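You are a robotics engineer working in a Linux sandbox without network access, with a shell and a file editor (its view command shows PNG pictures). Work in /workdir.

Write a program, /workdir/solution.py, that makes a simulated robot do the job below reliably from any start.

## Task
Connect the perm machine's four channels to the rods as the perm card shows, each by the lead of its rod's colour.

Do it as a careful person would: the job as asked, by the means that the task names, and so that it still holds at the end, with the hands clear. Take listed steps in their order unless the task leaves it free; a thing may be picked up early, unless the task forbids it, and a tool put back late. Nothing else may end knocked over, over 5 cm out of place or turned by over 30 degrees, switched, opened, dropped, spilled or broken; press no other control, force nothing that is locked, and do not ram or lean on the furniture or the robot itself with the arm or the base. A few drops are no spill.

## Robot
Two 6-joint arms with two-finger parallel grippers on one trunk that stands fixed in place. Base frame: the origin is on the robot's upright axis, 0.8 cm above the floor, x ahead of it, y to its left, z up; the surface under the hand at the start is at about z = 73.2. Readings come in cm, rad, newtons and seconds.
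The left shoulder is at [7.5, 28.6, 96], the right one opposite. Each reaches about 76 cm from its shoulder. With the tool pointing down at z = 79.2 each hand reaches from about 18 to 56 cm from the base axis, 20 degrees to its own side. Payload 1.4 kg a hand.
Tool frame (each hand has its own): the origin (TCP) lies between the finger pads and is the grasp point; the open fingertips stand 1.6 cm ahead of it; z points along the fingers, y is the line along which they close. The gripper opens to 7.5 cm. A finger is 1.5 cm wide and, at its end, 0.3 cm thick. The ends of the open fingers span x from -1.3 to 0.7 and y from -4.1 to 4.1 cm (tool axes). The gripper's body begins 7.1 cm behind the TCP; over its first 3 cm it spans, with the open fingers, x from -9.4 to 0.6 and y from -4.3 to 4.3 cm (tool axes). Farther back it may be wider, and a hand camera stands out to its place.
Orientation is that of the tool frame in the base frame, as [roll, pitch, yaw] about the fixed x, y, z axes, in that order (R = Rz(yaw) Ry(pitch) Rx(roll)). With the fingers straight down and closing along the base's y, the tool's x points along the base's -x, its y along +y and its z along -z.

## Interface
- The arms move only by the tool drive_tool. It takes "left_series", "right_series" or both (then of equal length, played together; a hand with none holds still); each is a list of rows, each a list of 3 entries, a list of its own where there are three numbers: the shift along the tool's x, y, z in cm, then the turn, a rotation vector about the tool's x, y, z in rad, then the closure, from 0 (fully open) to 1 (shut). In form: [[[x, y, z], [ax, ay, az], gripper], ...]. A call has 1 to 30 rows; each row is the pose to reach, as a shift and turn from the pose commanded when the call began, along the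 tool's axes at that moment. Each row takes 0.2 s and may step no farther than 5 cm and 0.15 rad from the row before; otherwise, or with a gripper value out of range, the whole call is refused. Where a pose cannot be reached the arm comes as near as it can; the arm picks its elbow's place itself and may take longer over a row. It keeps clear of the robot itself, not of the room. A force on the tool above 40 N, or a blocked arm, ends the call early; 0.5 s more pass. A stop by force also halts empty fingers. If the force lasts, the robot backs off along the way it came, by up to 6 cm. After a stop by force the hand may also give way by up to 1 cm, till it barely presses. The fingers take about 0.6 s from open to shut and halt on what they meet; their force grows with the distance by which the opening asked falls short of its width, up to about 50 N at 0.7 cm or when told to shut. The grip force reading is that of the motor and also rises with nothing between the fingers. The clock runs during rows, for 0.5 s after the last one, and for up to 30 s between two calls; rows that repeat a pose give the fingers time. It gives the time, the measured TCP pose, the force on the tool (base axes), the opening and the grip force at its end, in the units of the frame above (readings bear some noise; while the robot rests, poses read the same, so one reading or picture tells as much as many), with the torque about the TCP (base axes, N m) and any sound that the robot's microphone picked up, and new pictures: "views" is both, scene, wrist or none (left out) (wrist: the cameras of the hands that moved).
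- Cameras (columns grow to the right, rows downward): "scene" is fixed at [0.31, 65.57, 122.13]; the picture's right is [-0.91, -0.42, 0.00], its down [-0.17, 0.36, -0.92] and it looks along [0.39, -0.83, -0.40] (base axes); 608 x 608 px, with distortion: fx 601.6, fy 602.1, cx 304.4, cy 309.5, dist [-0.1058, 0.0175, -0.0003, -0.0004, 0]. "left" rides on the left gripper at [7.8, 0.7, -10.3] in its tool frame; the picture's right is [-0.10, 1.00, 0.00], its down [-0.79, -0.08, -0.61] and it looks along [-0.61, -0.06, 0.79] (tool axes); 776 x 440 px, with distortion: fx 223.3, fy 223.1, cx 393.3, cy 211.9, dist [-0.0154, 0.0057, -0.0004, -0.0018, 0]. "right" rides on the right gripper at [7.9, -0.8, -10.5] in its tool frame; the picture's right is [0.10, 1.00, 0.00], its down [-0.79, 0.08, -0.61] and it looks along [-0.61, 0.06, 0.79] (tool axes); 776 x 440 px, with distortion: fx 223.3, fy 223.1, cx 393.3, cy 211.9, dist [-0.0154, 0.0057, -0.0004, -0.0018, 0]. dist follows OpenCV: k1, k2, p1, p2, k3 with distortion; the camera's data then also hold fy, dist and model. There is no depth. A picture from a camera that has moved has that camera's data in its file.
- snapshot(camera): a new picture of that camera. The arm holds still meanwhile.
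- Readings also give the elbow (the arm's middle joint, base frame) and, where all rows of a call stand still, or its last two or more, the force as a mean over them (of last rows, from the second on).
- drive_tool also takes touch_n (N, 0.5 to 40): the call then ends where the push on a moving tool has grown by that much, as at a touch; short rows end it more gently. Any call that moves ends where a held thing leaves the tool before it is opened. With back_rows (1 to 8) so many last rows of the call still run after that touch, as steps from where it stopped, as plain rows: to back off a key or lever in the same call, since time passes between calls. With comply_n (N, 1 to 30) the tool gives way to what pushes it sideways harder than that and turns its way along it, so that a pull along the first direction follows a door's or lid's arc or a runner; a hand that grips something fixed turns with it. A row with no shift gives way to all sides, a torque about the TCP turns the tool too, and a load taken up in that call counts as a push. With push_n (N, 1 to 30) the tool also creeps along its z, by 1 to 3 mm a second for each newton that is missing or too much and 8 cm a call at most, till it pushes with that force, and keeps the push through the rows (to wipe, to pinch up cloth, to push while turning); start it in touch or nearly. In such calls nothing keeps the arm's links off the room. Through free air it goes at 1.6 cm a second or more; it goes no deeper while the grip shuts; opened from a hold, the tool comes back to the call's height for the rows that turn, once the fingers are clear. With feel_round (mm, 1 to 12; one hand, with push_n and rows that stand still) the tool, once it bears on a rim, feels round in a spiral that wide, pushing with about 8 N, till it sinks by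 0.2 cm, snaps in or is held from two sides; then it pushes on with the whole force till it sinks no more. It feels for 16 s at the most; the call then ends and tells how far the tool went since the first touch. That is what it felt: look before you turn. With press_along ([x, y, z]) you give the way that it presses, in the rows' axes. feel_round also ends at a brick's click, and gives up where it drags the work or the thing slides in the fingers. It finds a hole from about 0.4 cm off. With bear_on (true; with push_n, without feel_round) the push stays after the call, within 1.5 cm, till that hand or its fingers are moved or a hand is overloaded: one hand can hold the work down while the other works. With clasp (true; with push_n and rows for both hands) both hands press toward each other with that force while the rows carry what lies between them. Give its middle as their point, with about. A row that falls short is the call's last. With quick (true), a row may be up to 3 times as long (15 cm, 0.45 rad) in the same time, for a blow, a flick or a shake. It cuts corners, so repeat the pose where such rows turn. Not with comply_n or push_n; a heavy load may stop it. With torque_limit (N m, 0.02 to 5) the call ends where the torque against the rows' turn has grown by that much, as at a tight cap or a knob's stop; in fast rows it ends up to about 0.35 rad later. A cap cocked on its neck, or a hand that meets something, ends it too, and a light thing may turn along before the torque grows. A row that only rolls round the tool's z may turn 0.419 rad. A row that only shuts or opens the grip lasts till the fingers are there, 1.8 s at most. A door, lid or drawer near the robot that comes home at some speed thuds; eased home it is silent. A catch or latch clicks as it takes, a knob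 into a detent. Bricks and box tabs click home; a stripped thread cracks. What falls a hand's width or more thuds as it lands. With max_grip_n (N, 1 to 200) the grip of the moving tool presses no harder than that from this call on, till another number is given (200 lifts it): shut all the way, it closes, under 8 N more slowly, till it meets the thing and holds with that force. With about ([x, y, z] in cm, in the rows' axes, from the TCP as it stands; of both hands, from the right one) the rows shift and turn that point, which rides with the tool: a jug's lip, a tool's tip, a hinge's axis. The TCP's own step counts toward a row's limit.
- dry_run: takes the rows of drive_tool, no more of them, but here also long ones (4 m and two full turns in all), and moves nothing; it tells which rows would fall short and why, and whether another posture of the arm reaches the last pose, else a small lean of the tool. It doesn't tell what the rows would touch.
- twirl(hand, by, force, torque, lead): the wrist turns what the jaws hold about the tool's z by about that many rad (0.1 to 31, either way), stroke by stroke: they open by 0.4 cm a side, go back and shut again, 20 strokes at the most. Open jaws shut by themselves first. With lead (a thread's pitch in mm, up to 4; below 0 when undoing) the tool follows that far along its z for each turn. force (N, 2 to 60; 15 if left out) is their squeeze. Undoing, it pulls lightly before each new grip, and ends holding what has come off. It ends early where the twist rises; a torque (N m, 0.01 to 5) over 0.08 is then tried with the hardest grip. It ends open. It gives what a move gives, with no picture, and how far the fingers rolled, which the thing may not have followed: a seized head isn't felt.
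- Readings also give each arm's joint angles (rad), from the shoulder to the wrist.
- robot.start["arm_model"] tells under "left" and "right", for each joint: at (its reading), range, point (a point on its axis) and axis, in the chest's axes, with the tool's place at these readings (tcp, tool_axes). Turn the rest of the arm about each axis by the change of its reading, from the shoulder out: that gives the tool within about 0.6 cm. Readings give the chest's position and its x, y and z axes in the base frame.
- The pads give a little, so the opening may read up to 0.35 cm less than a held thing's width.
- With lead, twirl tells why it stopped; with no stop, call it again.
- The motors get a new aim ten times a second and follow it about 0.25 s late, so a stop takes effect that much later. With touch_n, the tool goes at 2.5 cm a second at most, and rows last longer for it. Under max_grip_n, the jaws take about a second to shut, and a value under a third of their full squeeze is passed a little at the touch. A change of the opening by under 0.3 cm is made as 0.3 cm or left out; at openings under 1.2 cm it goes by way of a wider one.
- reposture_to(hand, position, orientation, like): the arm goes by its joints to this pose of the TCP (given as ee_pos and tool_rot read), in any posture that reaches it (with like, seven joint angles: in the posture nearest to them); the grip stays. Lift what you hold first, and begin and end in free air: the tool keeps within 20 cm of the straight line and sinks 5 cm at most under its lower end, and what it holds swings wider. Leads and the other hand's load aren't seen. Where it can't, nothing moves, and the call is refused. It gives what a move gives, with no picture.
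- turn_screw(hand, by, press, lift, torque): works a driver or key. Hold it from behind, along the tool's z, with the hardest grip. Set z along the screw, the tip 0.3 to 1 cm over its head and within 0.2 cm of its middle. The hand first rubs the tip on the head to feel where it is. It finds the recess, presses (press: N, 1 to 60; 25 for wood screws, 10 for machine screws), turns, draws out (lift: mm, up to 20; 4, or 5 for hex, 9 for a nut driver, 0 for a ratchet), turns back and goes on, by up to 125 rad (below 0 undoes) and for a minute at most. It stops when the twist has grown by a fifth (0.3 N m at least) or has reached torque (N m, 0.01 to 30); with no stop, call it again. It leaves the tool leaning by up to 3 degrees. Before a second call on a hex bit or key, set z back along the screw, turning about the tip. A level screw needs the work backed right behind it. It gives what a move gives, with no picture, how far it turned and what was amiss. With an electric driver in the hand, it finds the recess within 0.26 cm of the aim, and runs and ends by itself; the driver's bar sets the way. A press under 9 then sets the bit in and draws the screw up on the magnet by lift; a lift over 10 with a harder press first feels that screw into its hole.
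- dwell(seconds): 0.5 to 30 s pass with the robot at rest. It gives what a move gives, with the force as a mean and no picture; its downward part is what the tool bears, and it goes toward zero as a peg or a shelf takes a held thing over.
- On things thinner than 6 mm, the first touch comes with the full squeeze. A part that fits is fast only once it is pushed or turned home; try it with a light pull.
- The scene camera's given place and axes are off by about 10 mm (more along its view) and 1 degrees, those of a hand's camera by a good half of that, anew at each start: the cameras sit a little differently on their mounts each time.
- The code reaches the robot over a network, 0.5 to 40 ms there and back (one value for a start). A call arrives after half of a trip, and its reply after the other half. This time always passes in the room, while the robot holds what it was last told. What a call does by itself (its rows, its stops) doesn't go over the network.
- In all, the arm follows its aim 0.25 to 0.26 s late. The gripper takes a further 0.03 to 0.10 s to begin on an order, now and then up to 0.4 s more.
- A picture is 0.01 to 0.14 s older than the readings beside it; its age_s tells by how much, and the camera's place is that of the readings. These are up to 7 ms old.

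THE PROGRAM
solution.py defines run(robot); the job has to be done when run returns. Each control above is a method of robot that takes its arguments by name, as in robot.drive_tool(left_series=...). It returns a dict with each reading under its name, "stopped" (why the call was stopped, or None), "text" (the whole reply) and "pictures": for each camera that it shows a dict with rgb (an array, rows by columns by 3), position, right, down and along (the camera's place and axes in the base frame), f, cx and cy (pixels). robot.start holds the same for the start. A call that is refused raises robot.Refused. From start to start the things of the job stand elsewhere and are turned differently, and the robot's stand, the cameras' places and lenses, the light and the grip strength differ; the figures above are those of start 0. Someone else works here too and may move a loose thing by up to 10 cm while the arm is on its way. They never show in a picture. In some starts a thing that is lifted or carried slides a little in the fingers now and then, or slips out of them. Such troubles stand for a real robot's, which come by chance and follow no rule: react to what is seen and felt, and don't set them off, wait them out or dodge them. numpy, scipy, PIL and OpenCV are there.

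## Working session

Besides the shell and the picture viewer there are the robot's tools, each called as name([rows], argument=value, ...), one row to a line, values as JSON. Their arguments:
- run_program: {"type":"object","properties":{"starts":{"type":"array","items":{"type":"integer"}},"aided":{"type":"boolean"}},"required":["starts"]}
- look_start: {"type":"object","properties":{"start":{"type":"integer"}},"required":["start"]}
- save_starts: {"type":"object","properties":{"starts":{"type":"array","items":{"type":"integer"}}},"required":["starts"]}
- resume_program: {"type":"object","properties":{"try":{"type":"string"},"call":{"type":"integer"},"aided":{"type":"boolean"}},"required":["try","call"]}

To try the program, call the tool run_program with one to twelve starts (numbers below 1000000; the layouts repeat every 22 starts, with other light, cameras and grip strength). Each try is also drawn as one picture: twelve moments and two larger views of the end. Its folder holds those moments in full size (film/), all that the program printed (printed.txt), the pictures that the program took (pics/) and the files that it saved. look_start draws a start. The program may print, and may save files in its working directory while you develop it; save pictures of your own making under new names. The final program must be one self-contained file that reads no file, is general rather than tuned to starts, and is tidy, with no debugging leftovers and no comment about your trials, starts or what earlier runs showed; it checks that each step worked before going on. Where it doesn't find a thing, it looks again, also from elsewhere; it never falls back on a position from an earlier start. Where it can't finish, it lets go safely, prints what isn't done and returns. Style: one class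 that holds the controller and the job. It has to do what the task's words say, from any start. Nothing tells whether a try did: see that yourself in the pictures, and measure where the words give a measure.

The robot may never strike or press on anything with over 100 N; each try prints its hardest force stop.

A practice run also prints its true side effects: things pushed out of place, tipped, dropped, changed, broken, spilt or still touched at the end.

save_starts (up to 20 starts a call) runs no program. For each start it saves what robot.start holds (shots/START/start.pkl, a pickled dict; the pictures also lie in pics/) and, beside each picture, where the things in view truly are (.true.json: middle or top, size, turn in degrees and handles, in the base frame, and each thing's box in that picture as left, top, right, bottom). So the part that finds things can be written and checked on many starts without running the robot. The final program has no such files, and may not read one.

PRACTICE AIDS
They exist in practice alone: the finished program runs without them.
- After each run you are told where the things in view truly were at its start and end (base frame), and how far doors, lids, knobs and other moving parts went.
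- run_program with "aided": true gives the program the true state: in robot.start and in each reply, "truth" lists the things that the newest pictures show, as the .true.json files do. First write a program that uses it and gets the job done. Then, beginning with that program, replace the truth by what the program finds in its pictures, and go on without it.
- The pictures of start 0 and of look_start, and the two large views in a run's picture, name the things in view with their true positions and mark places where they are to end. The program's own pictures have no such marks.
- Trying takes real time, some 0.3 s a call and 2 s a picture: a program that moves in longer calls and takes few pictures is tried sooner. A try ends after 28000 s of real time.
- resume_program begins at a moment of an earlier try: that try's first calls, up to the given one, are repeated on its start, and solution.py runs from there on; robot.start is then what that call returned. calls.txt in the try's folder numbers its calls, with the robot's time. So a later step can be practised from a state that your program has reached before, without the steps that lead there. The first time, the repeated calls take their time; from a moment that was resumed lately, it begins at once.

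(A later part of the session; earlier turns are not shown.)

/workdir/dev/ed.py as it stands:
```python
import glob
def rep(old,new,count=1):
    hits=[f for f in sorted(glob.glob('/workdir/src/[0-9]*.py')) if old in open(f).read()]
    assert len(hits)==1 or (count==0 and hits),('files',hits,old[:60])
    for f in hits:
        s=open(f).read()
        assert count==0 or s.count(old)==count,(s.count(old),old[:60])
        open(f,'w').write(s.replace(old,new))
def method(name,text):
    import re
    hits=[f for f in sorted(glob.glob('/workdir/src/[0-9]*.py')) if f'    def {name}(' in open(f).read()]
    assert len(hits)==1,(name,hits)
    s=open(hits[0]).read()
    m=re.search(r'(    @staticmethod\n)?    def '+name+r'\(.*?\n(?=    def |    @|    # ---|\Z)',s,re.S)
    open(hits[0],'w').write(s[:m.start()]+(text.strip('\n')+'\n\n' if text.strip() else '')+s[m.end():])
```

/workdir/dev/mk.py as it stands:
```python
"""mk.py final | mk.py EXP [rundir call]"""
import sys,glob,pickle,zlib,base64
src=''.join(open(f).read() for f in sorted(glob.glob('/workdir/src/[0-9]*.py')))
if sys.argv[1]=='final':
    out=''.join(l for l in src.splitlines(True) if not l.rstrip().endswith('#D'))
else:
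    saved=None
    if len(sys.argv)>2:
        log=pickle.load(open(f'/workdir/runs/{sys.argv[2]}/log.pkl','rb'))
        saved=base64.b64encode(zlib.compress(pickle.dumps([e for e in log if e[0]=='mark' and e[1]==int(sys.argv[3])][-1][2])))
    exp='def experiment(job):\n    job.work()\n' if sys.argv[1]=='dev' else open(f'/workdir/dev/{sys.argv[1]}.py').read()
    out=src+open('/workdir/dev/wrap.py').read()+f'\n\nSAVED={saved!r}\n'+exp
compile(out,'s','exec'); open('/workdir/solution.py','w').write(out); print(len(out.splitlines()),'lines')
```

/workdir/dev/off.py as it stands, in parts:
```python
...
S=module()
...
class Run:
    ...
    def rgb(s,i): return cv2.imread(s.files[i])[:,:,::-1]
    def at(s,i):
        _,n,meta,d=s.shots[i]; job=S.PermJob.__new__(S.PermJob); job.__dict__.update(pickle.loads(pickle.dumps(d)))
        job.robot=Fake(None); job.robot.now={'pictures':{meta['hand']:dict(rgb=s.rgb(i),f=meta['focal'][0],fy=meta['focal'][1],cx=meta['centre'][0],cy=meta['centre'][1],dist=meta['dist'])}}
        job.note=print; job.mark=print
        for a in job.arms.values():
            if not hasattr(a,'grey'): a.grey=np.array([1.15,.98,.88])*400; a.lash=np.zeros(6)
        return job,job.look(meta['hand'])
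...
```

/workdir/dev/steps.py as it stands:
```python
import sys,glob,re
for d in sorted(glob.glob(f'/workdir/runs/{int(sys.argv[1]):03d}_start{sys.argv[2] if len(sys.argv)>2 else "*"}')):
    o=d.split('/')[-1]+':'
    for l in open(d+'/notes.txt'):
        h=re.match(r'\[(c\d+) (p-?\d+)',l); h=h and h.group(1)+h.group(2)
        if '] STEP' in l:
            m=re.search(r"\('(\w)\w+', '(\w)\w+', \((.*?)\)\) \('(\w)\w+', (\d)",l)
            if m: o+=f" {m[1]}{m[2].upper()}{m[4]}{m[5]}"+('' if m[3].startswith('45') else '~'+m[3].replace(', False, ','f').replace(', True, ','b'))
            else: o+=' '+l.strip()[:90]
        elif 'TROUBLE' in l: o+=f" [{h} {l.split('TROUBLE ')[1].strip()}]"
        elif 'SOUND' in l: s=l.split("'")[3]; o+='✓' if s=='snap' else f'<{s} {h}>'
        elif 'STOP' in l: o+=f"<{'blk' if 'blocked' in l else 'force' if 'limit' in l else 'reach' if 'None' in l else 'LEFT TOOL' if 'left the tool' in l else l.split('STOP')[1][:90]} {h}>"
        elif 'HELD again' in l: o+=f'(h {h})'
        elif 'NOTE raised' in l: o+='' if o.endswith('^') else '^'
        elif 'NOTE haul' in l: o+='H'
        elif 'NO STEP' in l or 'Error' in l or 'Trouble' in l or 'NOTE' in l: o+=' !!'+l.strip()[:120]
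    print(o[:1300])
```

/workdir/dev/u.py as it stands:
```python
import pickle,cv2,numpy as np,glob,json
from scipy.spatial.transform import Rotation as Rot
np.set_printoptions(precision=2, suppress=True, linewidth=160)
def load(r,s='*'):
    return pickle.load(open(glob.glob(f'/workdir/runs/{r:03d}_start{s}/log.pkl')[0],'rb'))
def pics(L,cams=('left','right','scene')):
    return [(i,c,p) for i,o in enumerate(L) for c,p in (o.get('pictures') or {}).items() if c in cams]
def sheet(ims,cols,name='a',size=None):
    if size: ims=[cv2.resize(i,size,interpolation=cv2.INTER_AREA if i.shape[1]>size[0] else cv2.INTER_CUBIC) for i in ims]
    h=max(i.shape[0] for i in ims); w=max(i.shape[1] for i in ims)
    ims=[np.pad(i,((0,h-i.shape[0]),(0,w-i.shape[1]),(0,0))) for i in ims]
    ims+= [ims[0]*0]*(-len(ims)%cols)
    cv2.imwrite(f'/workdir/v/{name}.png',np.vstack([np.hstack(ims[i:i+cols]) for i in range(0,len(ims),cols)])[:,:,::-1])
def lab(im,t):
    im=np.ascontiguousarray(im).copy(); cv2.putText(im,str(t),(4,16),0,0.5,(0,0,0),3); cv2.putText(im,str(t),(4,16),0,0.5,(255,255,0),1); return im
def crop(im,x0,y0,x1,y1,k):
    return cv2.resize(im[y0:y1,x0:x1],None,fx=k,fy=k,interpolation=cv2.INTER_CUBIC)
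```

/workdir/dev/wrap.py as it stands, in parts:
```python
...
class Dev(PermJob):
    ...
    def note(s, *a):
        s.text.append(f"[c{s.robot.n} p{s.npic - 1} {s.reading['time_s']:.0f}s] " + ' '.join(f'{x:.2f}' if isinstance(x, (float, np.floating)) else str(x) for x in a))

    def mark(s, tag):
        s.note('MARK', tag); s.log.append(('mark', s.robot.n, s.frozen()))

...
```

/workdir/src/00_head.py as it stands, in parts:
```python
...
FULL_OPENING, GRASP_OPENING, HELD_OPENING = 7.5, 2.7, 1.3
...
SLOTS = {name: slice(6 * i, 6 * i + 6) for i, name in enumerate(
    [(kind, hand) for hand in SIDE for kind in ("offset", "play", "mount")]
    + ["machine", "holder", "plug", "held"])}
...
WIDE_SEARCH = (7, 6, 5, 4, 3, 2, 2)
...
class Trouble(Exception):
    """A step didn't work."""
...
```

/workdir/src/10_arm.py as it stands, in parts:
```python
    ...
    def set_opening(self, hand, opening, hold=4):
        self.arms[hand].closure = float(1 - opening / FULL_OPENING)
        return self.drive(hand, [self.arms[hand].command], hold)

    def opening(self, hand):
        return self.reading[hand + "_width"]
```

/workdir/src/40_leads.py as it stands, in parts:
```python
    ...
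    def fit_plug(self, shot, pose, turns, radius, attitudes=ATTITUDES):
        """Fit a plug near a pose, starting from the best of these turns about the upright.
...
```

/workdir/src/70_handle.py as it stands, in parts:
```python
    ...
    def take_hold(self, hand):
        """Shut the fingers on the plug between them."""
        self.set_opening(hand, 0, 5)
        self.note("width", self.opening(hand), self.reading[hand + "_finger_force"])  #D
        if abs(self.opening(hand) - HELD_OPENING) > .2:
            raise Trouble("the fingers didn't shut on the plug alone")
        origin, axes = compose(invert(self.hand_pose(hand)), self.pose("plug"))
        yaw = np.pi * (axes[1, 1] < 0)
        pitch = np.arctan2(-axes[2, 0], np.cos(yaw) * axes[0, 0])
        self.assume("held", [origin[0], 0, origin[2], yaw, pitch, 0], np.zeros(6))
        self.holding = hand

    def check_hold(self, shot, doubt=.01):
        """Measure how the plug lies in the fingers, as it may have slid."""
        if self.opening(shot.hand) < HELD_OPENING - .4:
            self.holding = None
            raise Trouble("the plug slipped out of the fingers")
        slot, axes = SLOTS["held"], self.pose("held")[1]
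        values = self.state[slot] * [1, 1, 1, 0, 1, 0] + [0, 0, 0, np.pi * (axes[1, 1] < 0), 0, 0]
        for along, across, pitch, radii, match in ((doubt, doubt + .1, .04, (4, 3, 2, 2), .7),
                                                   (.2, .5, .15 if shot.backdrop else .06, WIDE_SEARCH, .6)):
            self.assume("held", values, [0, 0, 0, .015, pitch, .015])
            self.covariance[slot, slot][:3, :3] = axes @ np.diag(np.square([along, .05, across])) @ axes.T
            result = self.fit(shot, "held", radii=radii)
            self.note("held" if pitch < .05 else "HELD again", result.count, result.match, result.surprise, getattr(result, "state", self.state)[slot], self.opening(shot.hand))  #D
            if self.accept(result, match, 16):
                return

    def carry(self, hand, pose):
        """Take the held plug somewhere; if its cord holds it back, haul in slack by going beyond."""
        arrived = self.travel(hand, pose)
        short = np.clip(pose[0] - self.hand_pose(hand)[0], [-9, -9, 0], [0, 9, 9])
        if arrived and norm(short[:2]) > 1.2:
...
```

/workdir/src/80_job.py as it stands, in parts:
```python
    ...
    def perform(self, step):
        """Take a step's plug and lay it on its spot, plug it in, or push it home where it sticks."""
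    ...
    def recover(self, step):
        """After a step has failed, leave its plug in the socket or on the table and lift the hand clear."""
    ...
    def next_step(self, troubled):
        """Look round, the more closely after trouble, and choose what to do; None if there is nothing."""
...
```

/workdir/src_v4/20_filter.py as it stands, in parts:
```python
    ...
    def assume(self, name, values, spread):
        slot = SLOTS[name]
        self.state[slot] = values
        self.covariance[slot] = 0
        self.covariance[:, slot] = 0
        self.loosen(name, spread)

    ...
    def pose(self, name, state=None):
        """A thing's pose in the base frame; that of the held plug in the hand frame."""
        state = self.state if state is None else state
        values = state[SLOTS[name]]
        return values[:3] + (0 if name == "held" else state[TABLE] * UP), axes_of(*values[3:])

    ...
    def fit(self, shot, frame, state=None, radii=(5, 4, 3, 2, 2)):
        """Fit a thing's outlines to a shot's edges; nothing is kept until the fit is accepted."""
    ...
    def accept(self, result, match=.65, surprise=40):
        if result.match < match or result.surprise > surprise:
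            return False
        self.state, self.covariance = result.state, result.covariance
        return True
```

```bash
cd /workdir/dev; cp -r ../src ../src_v5; python - <<'E'
from ed import *
rep('''    def opening(self, hand):
''','''    def shut(self, hand):
        """Close the fingers by degrees, so that a thing askew between them turns without a jolt."""
        for opening in np.arange(1.25, self.opening(hand) - .4, .4)[::-1]:
            self.set_opening(hand, opening, 0)
        self.set_opening(hand, 0)

    def opening(self, hand):
''')
rep("self.set_opening(hand, 0, 5)","self.shut(hand)",0)
method('check_hold','''
    def check_hold(self, shot, doubt=.01):
        """Measure how the plug lies in the fingers; it has slid far only if that fits clearly better."""
        if self.opening(shot.hand) < HELD_OPENING - .4:
            self.holding = None
            raise Trouble("the plug slipped out of the fingers")
        slot, axes, results = SLOTS["held"], self.pose("held")[1], []
        values = self.state[slot] * [1, 1, 1, 0, 1, 0] + [0, 0, 0, np.pi * (axes[1, 1] < 0), 0, 0]
        for along, across, pitch, radii, penalty in ((doubt, doubt + .1, .04, (4, 3, 2, 2), 0),
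                                                     (.2, .5, .15 if shot.backdrop else .06, WIDE_SEARCH, .15)):
            self.assume("held", values, [0, 0, 0, .015, pitch, .015])
            self.covariance[slot, slot][:3, :3] = axes @ np.diag(np.square([along, .05, across])) @ axes.T
            result = self.fit(shot, "held", radii=radii)
            self.note("held" if pitch < .05 else "HELD again", result.count, result.match, result.surprise, getattr(result, "state", self.state)[slot], self.opening(shot.hand))  #D
            result.match = (result.match - penalty) * (result.surprise < 16)
            results.append(result)
            if result.match > .7:
                break
        self.accept(max(results, key=lambda result: result.match), .47)
''')
E
grep -h -B1 "HELD again" ../runs/02[3-9]*/notes.txt | grep -v '^--' | cut -c1-110 | head -120
```

```text
[c86 p31 182s] held 36 0.64 0.14 [ 0.06  0.01 -1.42  0.    0.78 -0.  ] 1.29
[c86 p31 182s] HELD again 36 0.67 0.48 [ 0.05  0.01 -1.33  0.    0.8  -0.  ] 1.29
[c38 p16 85s] held 33 0.70 0.45 [-0.01  0.03 -1.69 -0.    0.8   0.  ] 1.30
[c38 p16 85s] HELD again 35 0.57 0.67 [-0.    0.03 -1.65 -0.    0.8   0.  ] 1.30
[c104 p39 211s] held 28 0.68 0.18 [ 0.11 -0.01 -1.66  0.    0.77 -0.  ] 1.33
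[c104 p39 211s] HELD again 28 0.71 0.09 [ 0.12 -0.01 -1.67  0.    0.76 -0.  ] 1.33
[c272 p102 516s] held 60 0.60 0.07 [ 0.08  0.01 -1.09  3.14  0.02 -0.  ] 1.30
[c272 p102 516s] HELD again 59 0.58 0.24 [ 0.13  0.02 -1.18  3.14  0.    0.  ] 1.30
[c57 p23 126s] held 59 0.58 1.60 [-0.46  0.01 -1.91 -0.01  0.37 -0.  ] 1.26
[c57 p23 126s] HELD again 56 0.73 4.62 [-0.51 -0.02 -2.23 -0.    0.49 -0.  ] 1.26
[c175 p66 342s] held 57 0.63 0.72 [ 0.1  -0.01 -1.74  0.   -0.   -0.  ] 1.29
[c175 p66 342s] HELD again 56 0.64 1.48 [ 0.19 -0.02 -1.84  0.    0.03 -0.  ] 1.29
[c226 p82 440s] held 26 0.62 1.67 [-0.01 -0.06 -1.76  0.    0.78  0.  ] 1.29
[c226 p82 440s] HELD again 25 0.60 1.25 [ 0.17 -0.04 -1.57  0.    0.79 -0.  ] 1.29
[c40 p17 90s] held 61 0.64 0.92 [ 0.02  0.02 -1.17  3.13  0.03 -0.  ] 1.31
[c40 p17 90s] HELD again 58 0.79 2.06 [ 0.21  0.02 -1.57  3.14 -0.02 -0.  ] 1.31
[c239 p89 459s] held 34 0.68 0.01 [-0.11  0.01 -1.62 -0.    0.77 -0.  ] 1.31
[c239 p89 459s] HELD again 35 0.69 0.05 [-0.09  0.01 -1.65 -0.    0.77 -0.  ] 1.31
[c44 p17 104s] held 29 0.55 0.15 [ 0.2  -0.   -1.45 -0.    0.78  0.  ] 1.29
[c44 p17 104s] HELD again 29 0.59 0.25 [ 0.19 -0.01 -1.42 -0.    0.8   0.  ] 1.29
[c201 p71 396s] held 53 0.66 0.83 [ 0.24 -0.01 -1.58  3.14 -0.58  0.  ] 1.29
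[c201 p71 396s] HELD again 53 0.66 0.49 [ 0.23 -0.01 -1.57  3.14 -0.58  0.  ] 1.29
[c267 p101 504s] held 32 0.66 0.13 [ 0.02  0.02 -1.9  -0.    0.77 -0.  ] 1.29
[c267 p101 504s] HELD again 32 0.66 0.22 [ 0.04  0.02 -1.94 -0.    0.77 -0.  ] 1.29
[c210 p75 394s] held 36 0.69 0.11 [ 0.09  0.01 -1.6   0.    0.74 -0.  ] 1.30
[c210 p75 394s] HELD again 36 0.75 0.37 [ 0.12  0.02 -1.58  0.    0.72 -0.  ] 1.30
[c114 p44 216s] held 31 0.65 0.34 [-0.21 -0.03 -1.79  0.    0.77 -0.  ] 1.30
[c114 p44 216s] HELD again 31 0.71 0.49 [-0.16 -0.03 -1.8   0.    0.76 -0.  ] 1.30
[c117 p45 223s] held 31 0.65 0.10 [-0.17 -0.02 -1.82 -0.    0.75 -0.  ] 1.30
[c117 p45 223s] HELD again 31 0.65 0.07 [-0.19 -0.02 -1.81 -0.    0.75 -0.  ] 1.30
[c216 p81 400s] held 32 0.66 0.40 [ 0.14 -0.02 -1.56  0.    0.76 -0.  ] 1.30
[c216 p81 400s] HELD again 31 0.71 0.30 [ 0.15 -0.02 -1.55  0.    0.75 -0.  ] 1.30
[c203 p74 381s] held 29 0.62 0.15 [-0.05  0.   -1.82  0.    0.74 -0.  ] 1.31
[c203 p74 381s] HELD again 30 1.00 1.90 [ 0.08  0.   -1.84  0.    0.68 -0.  ] 1.31
[c285 p102 536s] held 27 0.52 0.19 [ 0.22  0.   -1.59  0.    0.76 -0.  ] 1.31
[c285 p102 536s] HELD again 28 0.64 0.32 [ 0.29 -0.01 -1.6   0.    0.73 -0.  ] 1.31
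[c129 p49 248s] held 29 0.69 0.28 [ 0.12  0.05 -1.71 -0.    0.74  0.  ] 1.29
[c129 p49 248s] HELD again 29 0.76 0.31 [ 0.08  0.04 -1.69 -0.    0.75  0.  ] 1.29
[c165 p62 311s] held 29 0.59 0.29 [ 0.21  0.02 -1.79 -0.    0.74 -0.  ] 1.33
[c165 p62 311s] HELD again 30 0.63 0.48 [ 0.22  0.03 -1.76 -0.    0.73 -0.  ] 1.33
[c209 p76 393s] held 29 0.62 0.18 [-0.53  0.02 -2.03 -0.    0.74  0.  ] 1.29
[c209 p76 393s] HELD again 29 0.66 0.43 [-0.51  0.03 -2.04 -0.    0.73  0.  ] 1.29
[c244 p89 455s] held 29 0.62 0.70 [-0.1   0.02 -1.6  -0.    0.74 -0.  ] 1.29
[c244 p89 455s] HELD again 29 0.62 0.64 [-0.12  0.02 -1.58 -0.    0.74 -0.  ] 1.29
[c295 p106 549s] held 65 0.49 0.84 [-0.05  0.   -1.41 -0.    0.02  0.  ] 1.31
[c295 p106 549s] HELD again 64 0.61 2.41 [ 0.03 -0.02 -1.61 -0.01  0.06  0.  ] 1.31
[c88 p33 184s] held 39 0.67 0.19 [ 0.25  0.04 -1.68 -0.    0.74  0.  ] 1.32
[c88 p33 184s] HELD again 39 0.69 0.23 [ 0.21  0.04 -1.64 -0.    0.75  0.  ] 1.32
[c205 p76 385s] held 39 0.62 0.15 [-0.24  0.02 -1.81 -0.    0.74 -0.  ] 1.30
[c205 p76 385s] HELD again 39 0.59 0.23 [-0.24  0.02 -1.79 -0.    0.74 -0.  ] 1.30
[c208 p77 393s] held 37 0.54 0.24 [-0.22  0.02 -1.84 -0.    0.74 -0.  ] 1.30
[c208 p77 393s] HELD again 39 0.56 0.36 [-0.28  0.02 -1.78 -0.    0.74 -0.  ] 1.30
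[c243 p88 494s] held 65 0.69 1.87 [-0.08 -0.   -1.43 -0.    0.04  0.  ] 1.30
[c243 p88 494s] HELD again 64 0.84 1.23 [-0.07 -0.01 -1.48 -0.01  0.06  0.  ] 1.30
[c457 p66 908s] held 69 0.52 2.24 [-0.15  0.06 -1.73  0.    0.37  0.  ] 1.33
[c457 p66 908s] HELD again 65 0.63 9.92 [-0.14  0.04 -1.73  0.01  0.52  0.  ] 1.33
[c156 p56 302s] held 36 0.67 0.53 [-0.57  0.01 -1.37 -0.    0.8  -0.  ] 1.30
[c156 p56 302s] HELD again 36 0.64 0.73 [-0.64  0.03 -1.3  -0.    0.81 -0.  ] 1.30
[c401 p144 762s] held 36 0.64 0.06 [-0.16  0.04 -1.88 -0.    0.82  0.  ] 1.30
[c401 p144 762s] HELD again 36 0.64 0.06 [-0.16  0.04 -1.89 -0.    0.82  0.  ] 1.30
[c119 p41 253s] held 36 0.67 0.13 [ 0.16  0.   -1.77  0.    0.74 -0.  ] 1.29
[c119 p41 253s] HELD again 36 0.67 0.23 [ 0.15 -0.01 -1.74  0.    0.73 -0.  ] 1.29
[c122 p42 261s] held 36 0.67 1.22 [ 0.08  0.01 -1.83 -0.    0.71  0.  ] 1.29
[c122 p42 261s] HELD again 37 0.76 0.65 [-0.02  0.01 -1.81 -0.    0.75  0.  ] 1.29
[c337 p120 638s] held 31 0.65 0.20 [-0.03  0.   -1.67 -0.    0.75 -0.  ] 1.32
[c337 p120 638s] HELD again 29 0.86 0.70 [ 0.04 -0.   -1.7  -0.    0.72  0.  ] 1.32
[c41 p17 89s] held 63 0.59 0.60 [ 0.09  0.02 -1.45  3.14  0.04 -0.  ] 1.33
[c41 p17 89s] HELD again 62 0.74 1.44 [ 0.13  0.04 -1.67  3.14  0.01  0.  ] 1.33
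[c140 p51 270s] held 36 0.67 0.01 [ 0.18  0.05 -1.71  0.    0.75  0.  ] 1.31
[c140 p51 270s] HELD again 36 0.72 0.07 [ 0.15  0.05 -1.75 -0.    0.78  0.  ] 1.31
[c144 p53 274s] held 36 0.67 0.03 [ 0.21  0.05 -1.7   0.    0.72 -0.  ] 1.31
[c144 p53 274s] HELD again 36 0.67 0.06 [ 0.24  0.06 -1.72  0.    0.72 -0.  ] 1.31
[c93 p34 186s] held 60 0.53 0.62 [ 0.03  0.03 -1.69  3.14  0.03 -0.  ] 1.29
[c93 p34 186s] HELD again 59 0.58 0.93 [ 0.06  0.04 -1.74  3.15  0.03 -0.  ] 1.29
[c147 p48 291s] held 37 0.65 0.11 [ 0.04 -0.01 -1.68  0.    0.74  0.  ] 1.31
[c147 p48 291s] HELD again 36 0.78 0.91 [ 0.12 -0.02 -1.69  0.    0.7   0.  ] 1.31
[c226 p78 425s] held 38 0.61 0.68 [-0.01 -0.03 -1.6   0.    0.75  0.  ] 1.31
[c226 p78 425s] HELD again 37 0.70 0.74 [ 0.05 -0.03 -1.59  0.    0.73  0.  ] 1.31
[c228 p79 430s] held 37 0.68 0.20 [ 0.03 -0.03 -1.62 -0.    0.72 -0.  ] 1.31
[c228 p79 430s] HELD again 39 0.87 0.55 [-0.04 -0.01 -1.52 -0.    0.72 -0.  ] 1.31
[c38 p15 82s] held 67 0.60 1.20 [-0.06  0.03 -1.86  3.14  0.02 -0.  ] 1.31
[c38 p15 82s] HELD again 65 0.60 2.65 [ 0.08  0.05 -2.23  3.14 -0.01  0.  ] 1.31
[c125 p42 245s] held 35 0.66 0.63 [-0.06 -0.03 -1.41  0.    0.8  -0.  ] 1.31
[c125 p42 245s] HELD again 36 0.78 1.06 [ 0.05 -0.04 -1.37  0.01  0.78 -0.  ] 1.31
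[c38 p16 79s] held 64 0.64 1.33 [-0.02  0.03 -1.36  3.13  0.   -0.  ] 1.30
[c38 p16 79s] HELD again 62 0.74 2.50 [ 0.1   0.05 -1.67  3.14 -0.04  0.  ] 1.30
[c128 p45 250s] held 36 0.67 0.28 [-0.26 -0.02 -1.89  0.    0.79 -0.  ] 1.26
[c128 p45 250s] HELD again 36 0.69 0.34 [-0.27 -0.02 -1.85  0.    0.78 -0.  ] 1.26
[c131 p46 258s] held 36 0.67 1.75 [-0.36 -0.   -1.95 -0.    0.77 -0.  ] 1.26
[c131 p46 258s] HELD again 37 0.73 0.79 [-0.48 -0.   -1.94 -0.    0.81 -0.  ] 1.26
[c101 p33 211s] held 66 0.65 0.42 [ 0.02 -0.   -1.25  3.14  0.02 -0.  ] 1.30
[c101 p33 211s] HELD again 65 0.69 0.50 [ 0.08  0.01 -1.39  3.14 -0.    0.  ] 1.30
[c168 p55 340s] held 29 0.69 0.15 [ 0.15 -0.   -1.53  0.    0.75 -0.  ] 1.33
[c168 p55 340s] HELD again 29 0.76 0.18 [ 0.17 -0.   -1.51  0.    0.73 -0.  ] 1.33
[c203 p68 402s] held 29 0.69 0.16 [-0.03  0.02 -1.7  -0.    0.75 -0.  ] 1.30
[c203 p68 402s] HELD again 29 0.76 0.41 [ 0.02  0.02 -1.71 -0.    0.74  0.  ] 1.30
[c352 p119 671s] held 29 0.69 0.09 [ 0.04 -0.   -1.65  0.    0.74 -0.  ] 1.33
[c352 p119 671s] HELD again 29 0.76 0.28 [ 0.08  0.   -1.64  0.    0.71 -0.  ] 1.33
[c57 p23 135s] held 57 0.68 0.54 [ 0.1  -0.01 -1.37 -0.    0.01  0.  ] 1.29
[c57 p23 135s] HELD again 56 0.75 0.42 [ 0.14  0.01 -1.47 -0.    0.02  0.  ] 1.29
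[c188 p65 395s] held 26 0.69 0.15 [ 0.04  0.02 -1.73 -0.    0.76 -0.  ] 1.29
[c188 p65 395s] HELD again 26 0.69 0.17 [ 0.05  0.02 -1.73 -0.    0.75 -0.  ] 1.29
[c190 p66 400s] held 26 0.69 0.21 [ 0.05  0.04 -1.74 -0.    0.75 -0.  ] 1.29
[c190 p66 400s] HELD again 26 0.69 0.19 [ 0.03  0.04 -1.72 -0.    0.75 -0.  ] 1.29
[c39 p14 87s] held 54 0.69 0.32 [-0.12 -0.02 -1.46  3.14 -0.6   0.  ] 1.30
[c39 p14 87s] HELD again 54 0.69 0.34 [-0.11 -0.02 -1.48  3.14 -0.6   0.  ] 1.30
[c449 p160 845s] held 39 0.56 0.71 [-0.19  0.01 -1.91 -0.    0.74 -0.  ] 1.30
[c449 p160 845s] HELD again 39 0.56 0.95 [-0.25  0.01 -1.83 -0.    0.74 -0.  ] 1.30
[c57 p23 127s] held 53 0.57 1.84 [-0.02  0.   -1.56  3.14 -0.65  0.  ] 1.32
[c57 p23 127s] HELD again 51 0.78 2.29 [ 0.06  0.01 -1.54  3.14 -0.7   0.  ] 1.32
[c469 p170 896s] held 26 0.69 0.09 [-0.09 -0.01 -1.81  0.    0.75  0.  ] 1.30
[c469 p170 896s] HELD again 25 0.72 0.39 [-0.03 -0.   -1.83  0.    0.73 -0.  ] 1.30
[c246 p86 515s] held 59 0.64 1.43 [-0.07  0.03 -1.58  0.01  0.01 -0.  ] 1.32
[c246 p86 515s] HELD again 59 0.76 1.15 [-0.05  0.03 -1.64  0.01  0.01 -0.  ] 1.32
[c320 p117 593s] held 27 0.67 0.18 [ 0.15 -0.01 -1.65  0.    0.75 -0.  ] 1.30
[c320 p117 593s] HELD again 27 0.63 0.10 [ 0.16  0.   -1.63  0.    0.74 -0.  ] 1.30
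[c62 p22 138s] held 59 0.58 0.59 [ 0.29 -0.02 -1.46  0.   -0.   -0.  ] 1.32
[c62 p22 138s] HELD again 59 0.63 0.62 [ 0.31 -0.03 -1.5   0.    0.01 -0.  ] 1.32
[c200 p69 395s] held 32 0.69 0.09 [ 0.22  0.03 -1.66 -0.    0.74  0.  ] 1.32
[c200 p69 395s] HELD again 33 0.76 1.15 [ 0.08  0.03 -1.84 -0.    0.9   0.  ] 1.32
```

```bash
cd /workdir/dev; python - <<'E'
from ed import *
rep("WIDE_SEARCH, .15)):","WIDE_SEARCH, .1)):")
rep("key=lambda result: result.match), .47)","key=lambda result: result.match), .5)")
E
python steps.py 27 131; python steps.py 27 109; python steps.py 27 101; grep -n "MARK step\|STEP" ../runs/027_start131/notes.txt | head -12 | cut -c1-200; cat > e_one.py <<'E'
def experiment(job):
    for _ in range(1):
        job.mark("step")
        step = job.next_step(False)
        try:
            job.perform(step)
        except Trouble as t:
            job.note("TROUBLE", t); job.recover(step)
E
python mk.py e_one 027_start73 28
```

```text
027_start131: gLm1~35f-20, -30 [c51p20 the fingers didn't shut on the plug alone] gLm1~35f-20, -30 [c82p30 the fingers didn't shut on the plug alone] gLm1~35f-20, -30 gLh0~35f0, 0 yLm2✓ gLh0✓ bLm0~0f0, 0(h c246p86) bLm0✓ gLm1✓ rLh1✓ rLm3✓ bRh2~0f0, 0 bRh2✓ yRh3✓
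027_start109:^ gLm1~35b-20, 0(h c57p23) [c88p35 the plug didn't get to its place] gRh0~0f0, 0 yRm2✓ gRh0 [c157p58 the plug isn't where it was] gRm1~20f0, 0 gRm1✓ bRm0✓ gRh0 [c303p114 the plug isn't where it was] gRh0✓ rRh1~0b0, 0 rRh1✓ rRm3✓ bRh2~0f0, 0 bRh2(h c469p170)✓ yRh3✓
027_start101: yLm2~35b0, 0(h c39p14) gLm1~35b0, 0 gRh0~0f0, 0 yRh3~35f0, 0 gRm1✓ bRm0✓ gRh0✓ rRm3✓ yRm2✓ rRh1✓ yRh3H [c420p150 the plug didn't go home]H bRh2(h c449p160)✓ yRh3✓
2:[c28 p12 63s] MARK step
4:[c41 p18 94s] STEP ('green', 'left', (35, False, -20, -30)) ('machine', 1) -12.89 [69.21 30.45 74.66] (array([52.72, 36.95, 74.71]), 60)
13:[c53 p20 118s] MARK step
23:[c72 p28 169s] STEP ('green', 'left', (35, False, -20, -30)) ('machine', 1) -11.71 [70.25 30.2  74.68] (array([52.8 , 37.17, 74.74]), 60)
32:[c84 p30 192s] MARK step
42:[c102 p38 243s] STEP ('green', 'left', (35, False, -20, -30)) ('machine', 1) -10.39 [70.75 30.03 74.72] (array([52.86, 35.32, 74.79]), 40)
74:[c151 p53 336s] MARK step
76:[c153 p54 341s] STEP ('green', 'left', (35, False, 0, 0)) ('holder', 0) 2.85 [52.16 -4.88 74.76] (array([50.89, -8.59, 74.8 ]), -60)
83:[c165 p57 366s] MARK step
85:[c167 p58 371s] STEP ('yellow', 'left', (45, False, 0, 0)) ('machine', 2) 2.66 [50.66 27.24 74.72] None
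124:[c201 p70 434s] MARK step
126:[c203 p71 438s] STEP ('green', 'left', (45, False, 0, 0)) ('holder', 0) 2.00 [50.98 -8.31 74.81] None
1905 lines
```

resume_program(try="027_start73", call=28)

```text
start 73: the program ran to its end; ended at 127 s after 26 calls; force stops 0; side effects: none; picture: runs/030_start73/film.png
truly, at the start (base frame, cm): red lead middle [31.2, -16.1, 75.1]; red plug middle [30.8, 7.2, 75.5], turned -179.0 degrees; red plug middle [31.4, -39.4, 75.5], turned -179.0 degrees; blue lead middle [37.7, -2.2, 75.1]; blue plug middle [39.4, 21.1, 75.5], turned 176.0 degrees; blue plug middle [35.7, -25.4, 75.5], turned 176.0 degrees; yellow lead middle [44.5, -2.3, 75.1]; yellow plug middle [50.0, 20.4, 75.5], turned 169.0 degrees; yellow plug middle [40.3, -25.1, 75.5], turned 179.0 degrees; green lead middle [44.8, 1.7, 75.2]; green plug middle [42.8, 24.8, 75.5], turned 180.0 degrees; green plug middle [45.3, -21.2, 75.5], turned 167.0 degrees; perm rod holder middle [54.5, -22.5, 78.2], turned -87.0 degrees; perm machine middle [54.2, 2.1, 80.7], turned -91.0 degrees
truly, at the end (base frame, cm): red lead middle [31.2, -16.1, 75.1]; red plug middle [30.8, 7.2, 75.5], turned -179.0 degrees; red plug middle [31.4, -39.4, 75.5], turned -179.0 degrees; blue lead middle [37.7, -2.2, 75.1]; blue plug middle [39.4, 21.1, 75.5], turned 176.0 degrees; blue plug middle [35.7, -25.4, 75.5], turned 176.0 degrees; yellow lead middle [44.4, -2.3, 75.1]; yellow plug middle [50.0, 20.4, 75.5], turned 169.0 degrees; yellow plug middle [40.3, -25.1, 75.5], turned 179.0 degrees; green lead middle [37.2, -8.8, 75.6]; green plug middle [41.8, 13.7, 75.5], turned 168.0 degrees; green plug middle [39.5, -30.9, 75.7], turned -152.0 degrees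; perm rod holder middle [54.5, -22.5, 78.2], turned -87.0 degrees; perm machine middle [54.2, 2.1, 80.7], turned -91.0 degrees; perm card middle [81.7, -18.7, 88.1], turned -106.0 degrees
```

```bash
cd /workdir; cut -c1-200 runs/030*/notes.txt
```

```text
[c28 p-1 66s] MARK start
[c28 p-1 66s] MARK step
[c32 p1 73s] scan 2 b(34.9,-25.8,-95) y(39.4,-25.6,-91) r(30.5,6.6,90) g(44.4,-21.8,-106) r(30.4,-39.7,-91) b(39.3,20.1,83) y(49.6,18.8,75) g(42.8,23.6,84) ['machine', 'holder']
[c32 p1 73s] STEP ('green', 'right', (20, False, 20, 30)) ('holder', 0) 3.60 [ 44.41 -21.76  74.74] (array([ 38.  , -31.12,  74.8 ]), -60)
[c34 p2 96s] hover [-0.13 -0.01  0.01] 1.89
[c34 p2 96s] finger place 0.00 0
[c36 p3 98s] plug 59 0.88 0.20 [ 44.27 -21.8    0.64  -1.82   0.    -0.01]
[c37 p3 101s] settle [ 0.07 -0.36  0.33]
[c39 p3 104s] settle [0.01 0.13 0.31]
[c41 p3 107s] settle [-0.03  0.29  0.31]
[c48 p3 115s] width 1.29 54.00
[c50 p4 117s] held 63 0.57 2.15 [ 0.25 -0.01 -1.55  0.    0.16 -0.  ] 1.29
[c50 p4 117s] HELD again 59 0.88 11.73 [ 0.52  0.02 -1.7   0.    0.28  0.01] 1.29
```

```bash
cd /workdir/dev; python mk.py e_one 027_start131 28
```

```text
1905 lines
```

resume_program(try="027_start131", call=28)

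```text
start 131: the program ran to its end; ended at 191 s after 66 calls; force stops 0; side effects: none; picture: runs/031_start131/film.png
truly, at the start (base frame, cm): red lead middle [45.5, 16.1, 75.3]; red plug middle [47.9, 39.2, 75.7], turned 174.0 degrees; red plug middle [42.5, -7.0, 75.7], turned 171.0 degrees; blue lead middle [45.6, 2.9, 75.3]; blue plug middle [45.4, 25.5, 75.7], turned -164.0 degrees; blue plug middle [43.1, -20.2, 75.7], turned 177.0 degrees; yellow lead middle [49.2, 5.6, 75.3]; yellow plug middle [50.1, 28.9, 75.7], turned 177.0 degrees; yellow plug middle [48.0, -17.7, 75.7], turned 177.0 degrees; green lead middle [61.5, 11.2, 75.2]; green plug middle [69.0, 33.2, 75.7], turned 161.0 degrees; green plug middle [53.8, -10.8, 75.7], turned 162.0 degrees; perm rod holder middle [65.3, -7.5, 78.3], turned -96.0 degrees; perm machine middle [65.1, 16.5, 81.0], turned -98.0 degrees
truly, at the end (base frame, cm): red lead middle [45.5, 16.1, 75.3]; red plug middle [47.9, 39.2, 75.7], turned 174.0 degrees; red plug middle [42.5, -7.0, 75.7], turned 171.0 degrees; blue lead middle [45.6, 2.9, 75.3]; blue plug middle [45.4, 25.5, 75.7], turned -164.0 degrees; blue plug middle [43.1, -20.2, 75.7], turned 177.0 degrees; yellow lead middle [49.2, 5.6, 75.3]; yellow plug middle [50.1, 28.9, 75.7], turned 177.0 degrees; yellow plug middle [48.0, -17.7, 75.7], turned 177.0 degrees; green lead middle [48.4, 17.0, 75.7]; green plug middle [52.1, 38.9, 75.9], turned 150.0 degrees; green plug middle [53.3, -5.0, 75.7], turned -158.0 degrees; perm machine middle [65.0, 16.5, 80.8], turned -98.0 degrees
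```

```bash
cd /workdir; cut -c1-200 runs/031*/notes.txt | head -20;  sed -n 1,60p runs/027_start109/notes.txt | cut -c1-170
```

```text
[c28 p-1 63s] MARK start
[c28 p-1 63s] MARK step
[c41 p5 94s] scan 6 b(41.5,-21.5,-97) r(41.6,-8.3,-101) y(50.7,26.8,85) y(46.5,-19.2,-96) g(52.6,-12.7,-112) g(69.3,30.4,66) r(48.8,37.2,81) b(45.9,23.7,97) ['machine', 'holder']
[c41 p5 94s] STEP ('green', 'left', (35, False, -20, -30)) ('machine', 1) -12.87 [69.28 30.39 74.68] (array([52.76, 36.91, 74.73]), 60)
[c43 p6 101s] hover [ 0.05  0.04 -0.08] 0.33
[c43 p6 101s] finger place 0.00 0
[c45 p7 104s] plug 56 0.88 2.65 [69.41 30.54  0.45  1.17 -0.   -0.01]
[c46 p7 106s] settle [-0.05 -0.01  0.26]
[c48 p7 110s] settle [-0.01 -0.13  0.33]
[c50 p7 113s] settle [0.05 0.01 0.25]
[c57 p7 120s] width 1.28 50.20
[c59 p8 123s] held 62 0.06 0.03 [-0.76 -0.   -1.28  0.    0.44  0.  ] 1.26
[c59 p8 123s] HELD again 64 0.16 5.10 [-0.69  0.09 -0.97  0.    0.38 -0.  ] 1.26
[c62 p9 132s] MARK at unit
[c63 p9 135s] settle [-0.04  0.43  0.05]
[c66 p10 139s] pursue [1.]
[c66 p10 139s] heave 4.00 0.09 [59.18 14.86  0.14 -0.19  0.05 -0.01] [-13.5, -7.4, 2.5] 1.12
[c68 p11 141s] pursue [1.]
[c68 p11 141s] heave 4.89 0.19 [59.1  14.82  0.03 -0.18  0.05 -0.01] [-12.8, -7.6, 1.5] 1.11
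[c70 p12 143s] pursue [1.]
[c0 p-1 0s] MARK start
[c30 p13 67s] MARK step
[c40 p18 87s] NOTE raised red [41.82 22.73 73.97] [80.85  0.    0.  ] 0.95 3
[c45 p20 102s] scan 7 b(34.3,-35.6,-97) b(38.6,9.5,104) r(34.5,-22.4,-102) g(45.5,-26.7,-110) y(39.4,-33.3,-95) y(43.4,12.8,85) g(62.1,16.4,66) r(41.6,23.1,82) ['machine'
[c45 p20 102s] STEP ('green', 'left', (35, True, -20, 0)) ('machine', 1) -14.63 [62.05 16.4  73.62] (array([47.53, 16.88, 73.67]), 60)
[c47 p21 112s] hover [0.34 0.06 0.19] 2.28
[c47 p21 112s] finger place 0.00 0
[c49 p22 114s] plug 54 0.94 10.47 [62.52 16.41  0.69  1.19 -0.03  0.01]
[c50 p22 116s] settle [-0.14  0.17  0.31]
[c52 p22 120s] settle [-0.33  0.57  0.39]
[c54 p22 123s] settle [ 0.35 -0.52  0.01]
[c55 p22 125s] width 1.32 55.20
[c57 p23 127s] held 53 0.57 1.84 [-0.02  0.   -1.56  3.14 -0.65  0.  ] 1.32
[c57 p23 127s] HELD again 51 0.78 2.29 [ 0.06  0.01 -1.54  3.14 -0.7   0.  ] 1.32
[c60 p24 136s] MARK at unit
[c61 p24 139s] settle [-0.1   0.35  0.03]
[c64 p25 142s] pursue [0.99]
[c64 p25 142s] heave 4.00 -0.14 [51.89  0.78  0.16 -0.18  0.05 -0.01] [-9.6, -3.9, 2.8] 2.05
[c66 p26 144s] pursue [0.99]
[c66 p26 144s] heave 4.82 -0.30 [51.95  0.74  0.31 -0.18  0.04 -0.  ] [-7.6, 0.1, -1.7] 2.05
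[c68 p27 147s] pursue [1.]
[c68 p27 147s] heave 5.68 -0.41 [52.    0.75  0.37 -0.18  0.04 -0.  ] [-8.9, 0.1, -3.5] 2.04
[c70 p28 149s] pursue [1.]
[c70 p28 149s] heave 6.84 -0.37 [51.99  0.69  0.36 -0.18  0.04 -0.01] [-9.0, 1.3, -2.6] 2.04
[c72 p29 151s] pursue [1.]
[c72 p29 151s] heave 8.04 -0.38 [52.02  0.62  0.33 -0.18  0.04 -0.01] [-10.0, 1.5, -2.7] 2.04
[c74 p30 154s] pursue [1.]
[c74 p30 154s] heave 9.24 -0.43 [52.05  0.6   0.4  -0.18  0.05 -0.01] [-11.5, 2.1, -2.7] 2.04
[c76 p31 156s] pursue [1.]
[c76 p31 156s] heave 10.37 -0.46 [52.02  0.57  0.44 -0.18  0.06 -0.01] [-14.0, 0.9, -3.5] 2.04
[c78 p32 158s] pursue [0.99]
[c78 p32 158s] heave 11.57 -0.24 [51.93  0.52  0.32 -0.18  0.06 -0.01] [-14.4, -0.2, -3.0] 2.04
[c80 p33 160s] pursue [0.99]
[c80 p33 160s] heave 12.77 -0.27 [51.85  0.54  0.24 -0.18  0.06 -0.01] [-19.1, 0.4, -0.2] 2.03
[c82 p34 163s] pursue [1.]
[c82 p34 163s] heave 13.97 -0.15 [51.95  0.48  0.73 -0.18  0.1  -0.01] [-16.7, 1.0, 0.5] 2.02
[c85 p35 171s] drawn [48.22 17.87 80.78] [36.53 24.46 79.81] 
[c88 p35 180s] TROUBLE the plug didn't get to its place
[c90 p35 183s] MARK step
[c95 p36 201s] depth ('machine', 0) 57 0.30 0.00 0.40 [ 0.37 -0.01  0.  ]
[c95 p36 201s] depth ('machine', 1) 54 0.28 0.00 0.40 [ 0.36 -0.   -0.  ]
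[c95 p36 201s] depth ('machine', 2) 59 0.10 0.00 -0.80 [-0.84 -0.01 -0.  ]
[c95 p36 201s] depth ('machine', 3) 57 0.11 0.00 -0.10 [-0.17 -0.06  0.01]
[c98 p37 212s] depth ('holder', 0) 53 0.09 0.16 -0.50 [-0.5 -0.  -0. ]
[c98 p37 212s] depth ('holder', 1) 53 0.15 0.17 -0.60 [-0.55 -0.01  0.01]
[c98 p37 212s] depth ('holder', 2) 55 0.11 0.18 -0.50 [-0.51 -0.02  0.  ]
[c98 p37 212s] depth ('holder', 3) 61 0.08 0.17 -0.50 [-0.59 -0.03  0.  ]
[c106 p41 228s] scan 4 b(34.3,-35.6,-97) r(34.3,-22.3,-102) y(39.3,-33.3,-96) g(45.2,-27.6,-98) b(38.7,9.6,103) y(43.4,12.6,84) r(41.6,23.1,82) g(46.1,18.2,97) ['machine'
[c106 p41 228s] STEP ('green', 'right', (0, False, 0, 0)) ('holder', 0) 0.77 [ 45.2  -27.63  73.67] (array([ 39.46, -39.11,  73.64]), -80)
[c108 p42 235s] hover [ 0.01 -0.02 -0.05] 0.42
[c108 p42 235s] finger place 0.00 0
[c110 p43 238s] plug 55 0.89 0.64 [ 45.22 -27.61   0.64  -1.71   0.    -0.02]
[c111 p43 240s] settle [-0.05 -0.1  -0.07]
[c112 p43 242s] width 1.32 55.80
[c114 p44 244s] held 59 0.85 1.04 [ 0.06  0.01 -1.33  0.   -0.    0.  ] 1.32
[c118 p44 254s] MARK step
[c120 p45 259s] scan 1 r(34.3,-22.3,-102) b(34.3,-35.6,-96) g(39.7,-39.2,-83) b(38.6,9.6,106) y(43.3,12.7,85) g(45.5,6.1,80) y(39.3,-33.2,-94) r(41.6,23.2,82) ['machine',
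[c120 p45 259s] STEP ('yellow', 'right', (45, False, 0, 0)) ('machine', 2) 3.28 [43.34 12.68 73.7 ] None
[c122 p46 267s] hover [ 0.06  0.07 -0.04] -0.86
[c122 p46 267s] finger place 0.00 0
```

```bash
cd /workdir/dev; cat > t31.py <<'E'
from off import *
np.set_printoptions(precision=2,suppress=True,linewidth=200)
r=Run(31,131); q=Run(27,109)
f=lambda r,i:lab(crop(np.ascontiguousarray(r.rgb(i)[::-1,::-1]),230,90,550,380,2),i)
sheet([f(r,7),f(r,8),f(q,58),f(q,114)],2,'a')
E
python t31.py; grep -n "p5[678] \|p11[234] " ../runs/027_start109/notes.txt | cut -c1-200
```

```text
90:[c147 p56 309s] held 33 1.00 0.01 [-0.14  0.03 -1.75  0.    0.77  0.  ] 1.30
91:[c147 p56 309s] pursue [0.97]
92:[c147 p56 309s] gauge [ 1.41  0.02 -0.01] unit [51.86  0.12 -0.19] [-9.74  1.05 -1.04] F [-13.0, 8.7, -1.6]
93:[c152 p56 318s] MARK step
94:[c154 p57 321s] scan 1 r(34.3,-22.2,-102) b(34.3,-35.5,-96) g(39.1,-39.9,-99) b(38.6,9.8,105) g(45.5,6.1,79) r(41.7,23.4,82) y(39.6,-35.2,-108) ['machine', 'holder']
95:[c154 p57 321s] STEP ('green', 'right', (45, False, 0, 0)) ('holder', 0) 2.85 [ 39.1  -39.89  73.68] None
96:[c157 p58 330s] TROUBLE the plug isn't where it was
97:[c159 p58 333s] MARK step
232:[c294 p112 564s] held 32 1.00 0.04 [ 0.04  0.02 -1.88  0.    0.73 -0.  ] 1.30
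233:[c294 p112 564s] pursue [1.]
234:[c294 p112 564s] gauge [1.28 0.01 0.14] unit [52.25  0.56 -0.01] [-11.35   1.38  -0.74] F [-4.7, 14.7, -1.2]
235:[c299 p112 573s] MARK step
236:[c301 p113 578s] scan 1 r(34.2,-22.2,-98) b(35.0,-27.2,-93) g(41.6,-34.2,-88) y(40.2,-30.1,-59) r(41.5,23.4,82) ['machine', 'holder']
237:[c301 p113 578s] STEP ('green', 'right', (45, False, 0, 0)) ('holder', 0) 0.27 [ 41.65 -34.17  73.84] None
238:[c303 p114 585s] TROUBLE the plug isn't where it was
239:[c305 p114 589s] MARK step
```

View /workdir/v/a.png

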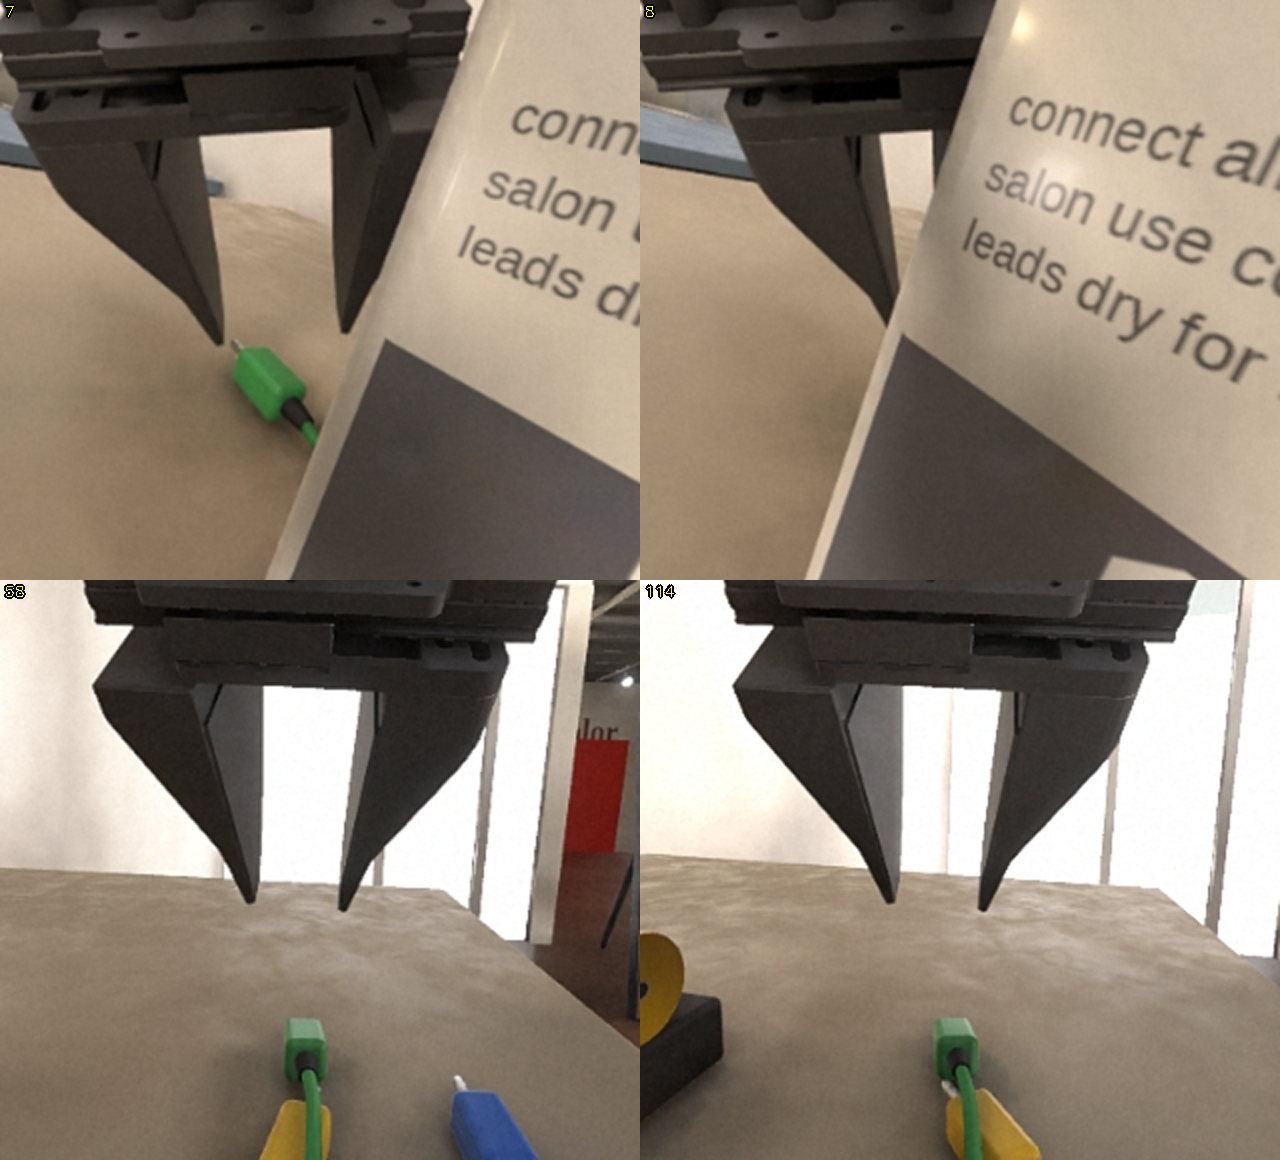

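```bash
cd /workdir/dev; cat t22.py | head -30; cat > t32.py <<'E'
from off import *
np.set_printoptions(precision=2,suppress=True,linewidth=200)
q=Run(27,109)
for i in (58,114):
    job,shot=q.at(i); plug=job.attempts[-1][0].plug
    r=job.fit_plug(shot,plug.pose,np.arange(-2,3)*.15,2); print(r.match,r.surprise,r.state[S.SLOTS['plug']])
E
python t32.py; python mk.py dev
```

```text
from off import *
import re,sys
ims=[]
for d in sorted(glob.glob('/workdir/runs/02[4567]_start*')):
    L=[int(re.match(r'\[c\d+ p(\d+)',l)[1]) for l in open(d+'/notes.txt') if "isn't where it was" in l]
    if not L: continue
    R=Run(int(d.split('/')[-1][:3]),d.split('start')[1])
    for i in L:
        job,shot=R.at(i); st=job.attempts[-1][0]
        r=job.fit_plug(shot,st.plug.pose,np.arange(-2,3)*.15,2)
        print(d[-12:],i,st.way,r.count,round(r.match,2),round(r.surprise,1),r.count and (r.state[S.SLOTS['plug']]-np.r_[st.plug.pose[0][:2],0,S.heading(st.plug.pose),0,0]).round(2))
        if r.count: ims.append(lab(cv2.resize(overlay(job,shot,'plug',r.state,6,12),(200,230)),f'{d.split("start")[1]} {i}'))
sheet(ims,7)
0.9015384615384616 0.09468722278064581 [ 38.68 -39.96   0.89  -1.64   0.19  -0.02]
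0.8288888888888888 0.10512119487975204 [ 41.36 -34.29   0.87  -1.46   0.19   0.  ]
1899 lines
```

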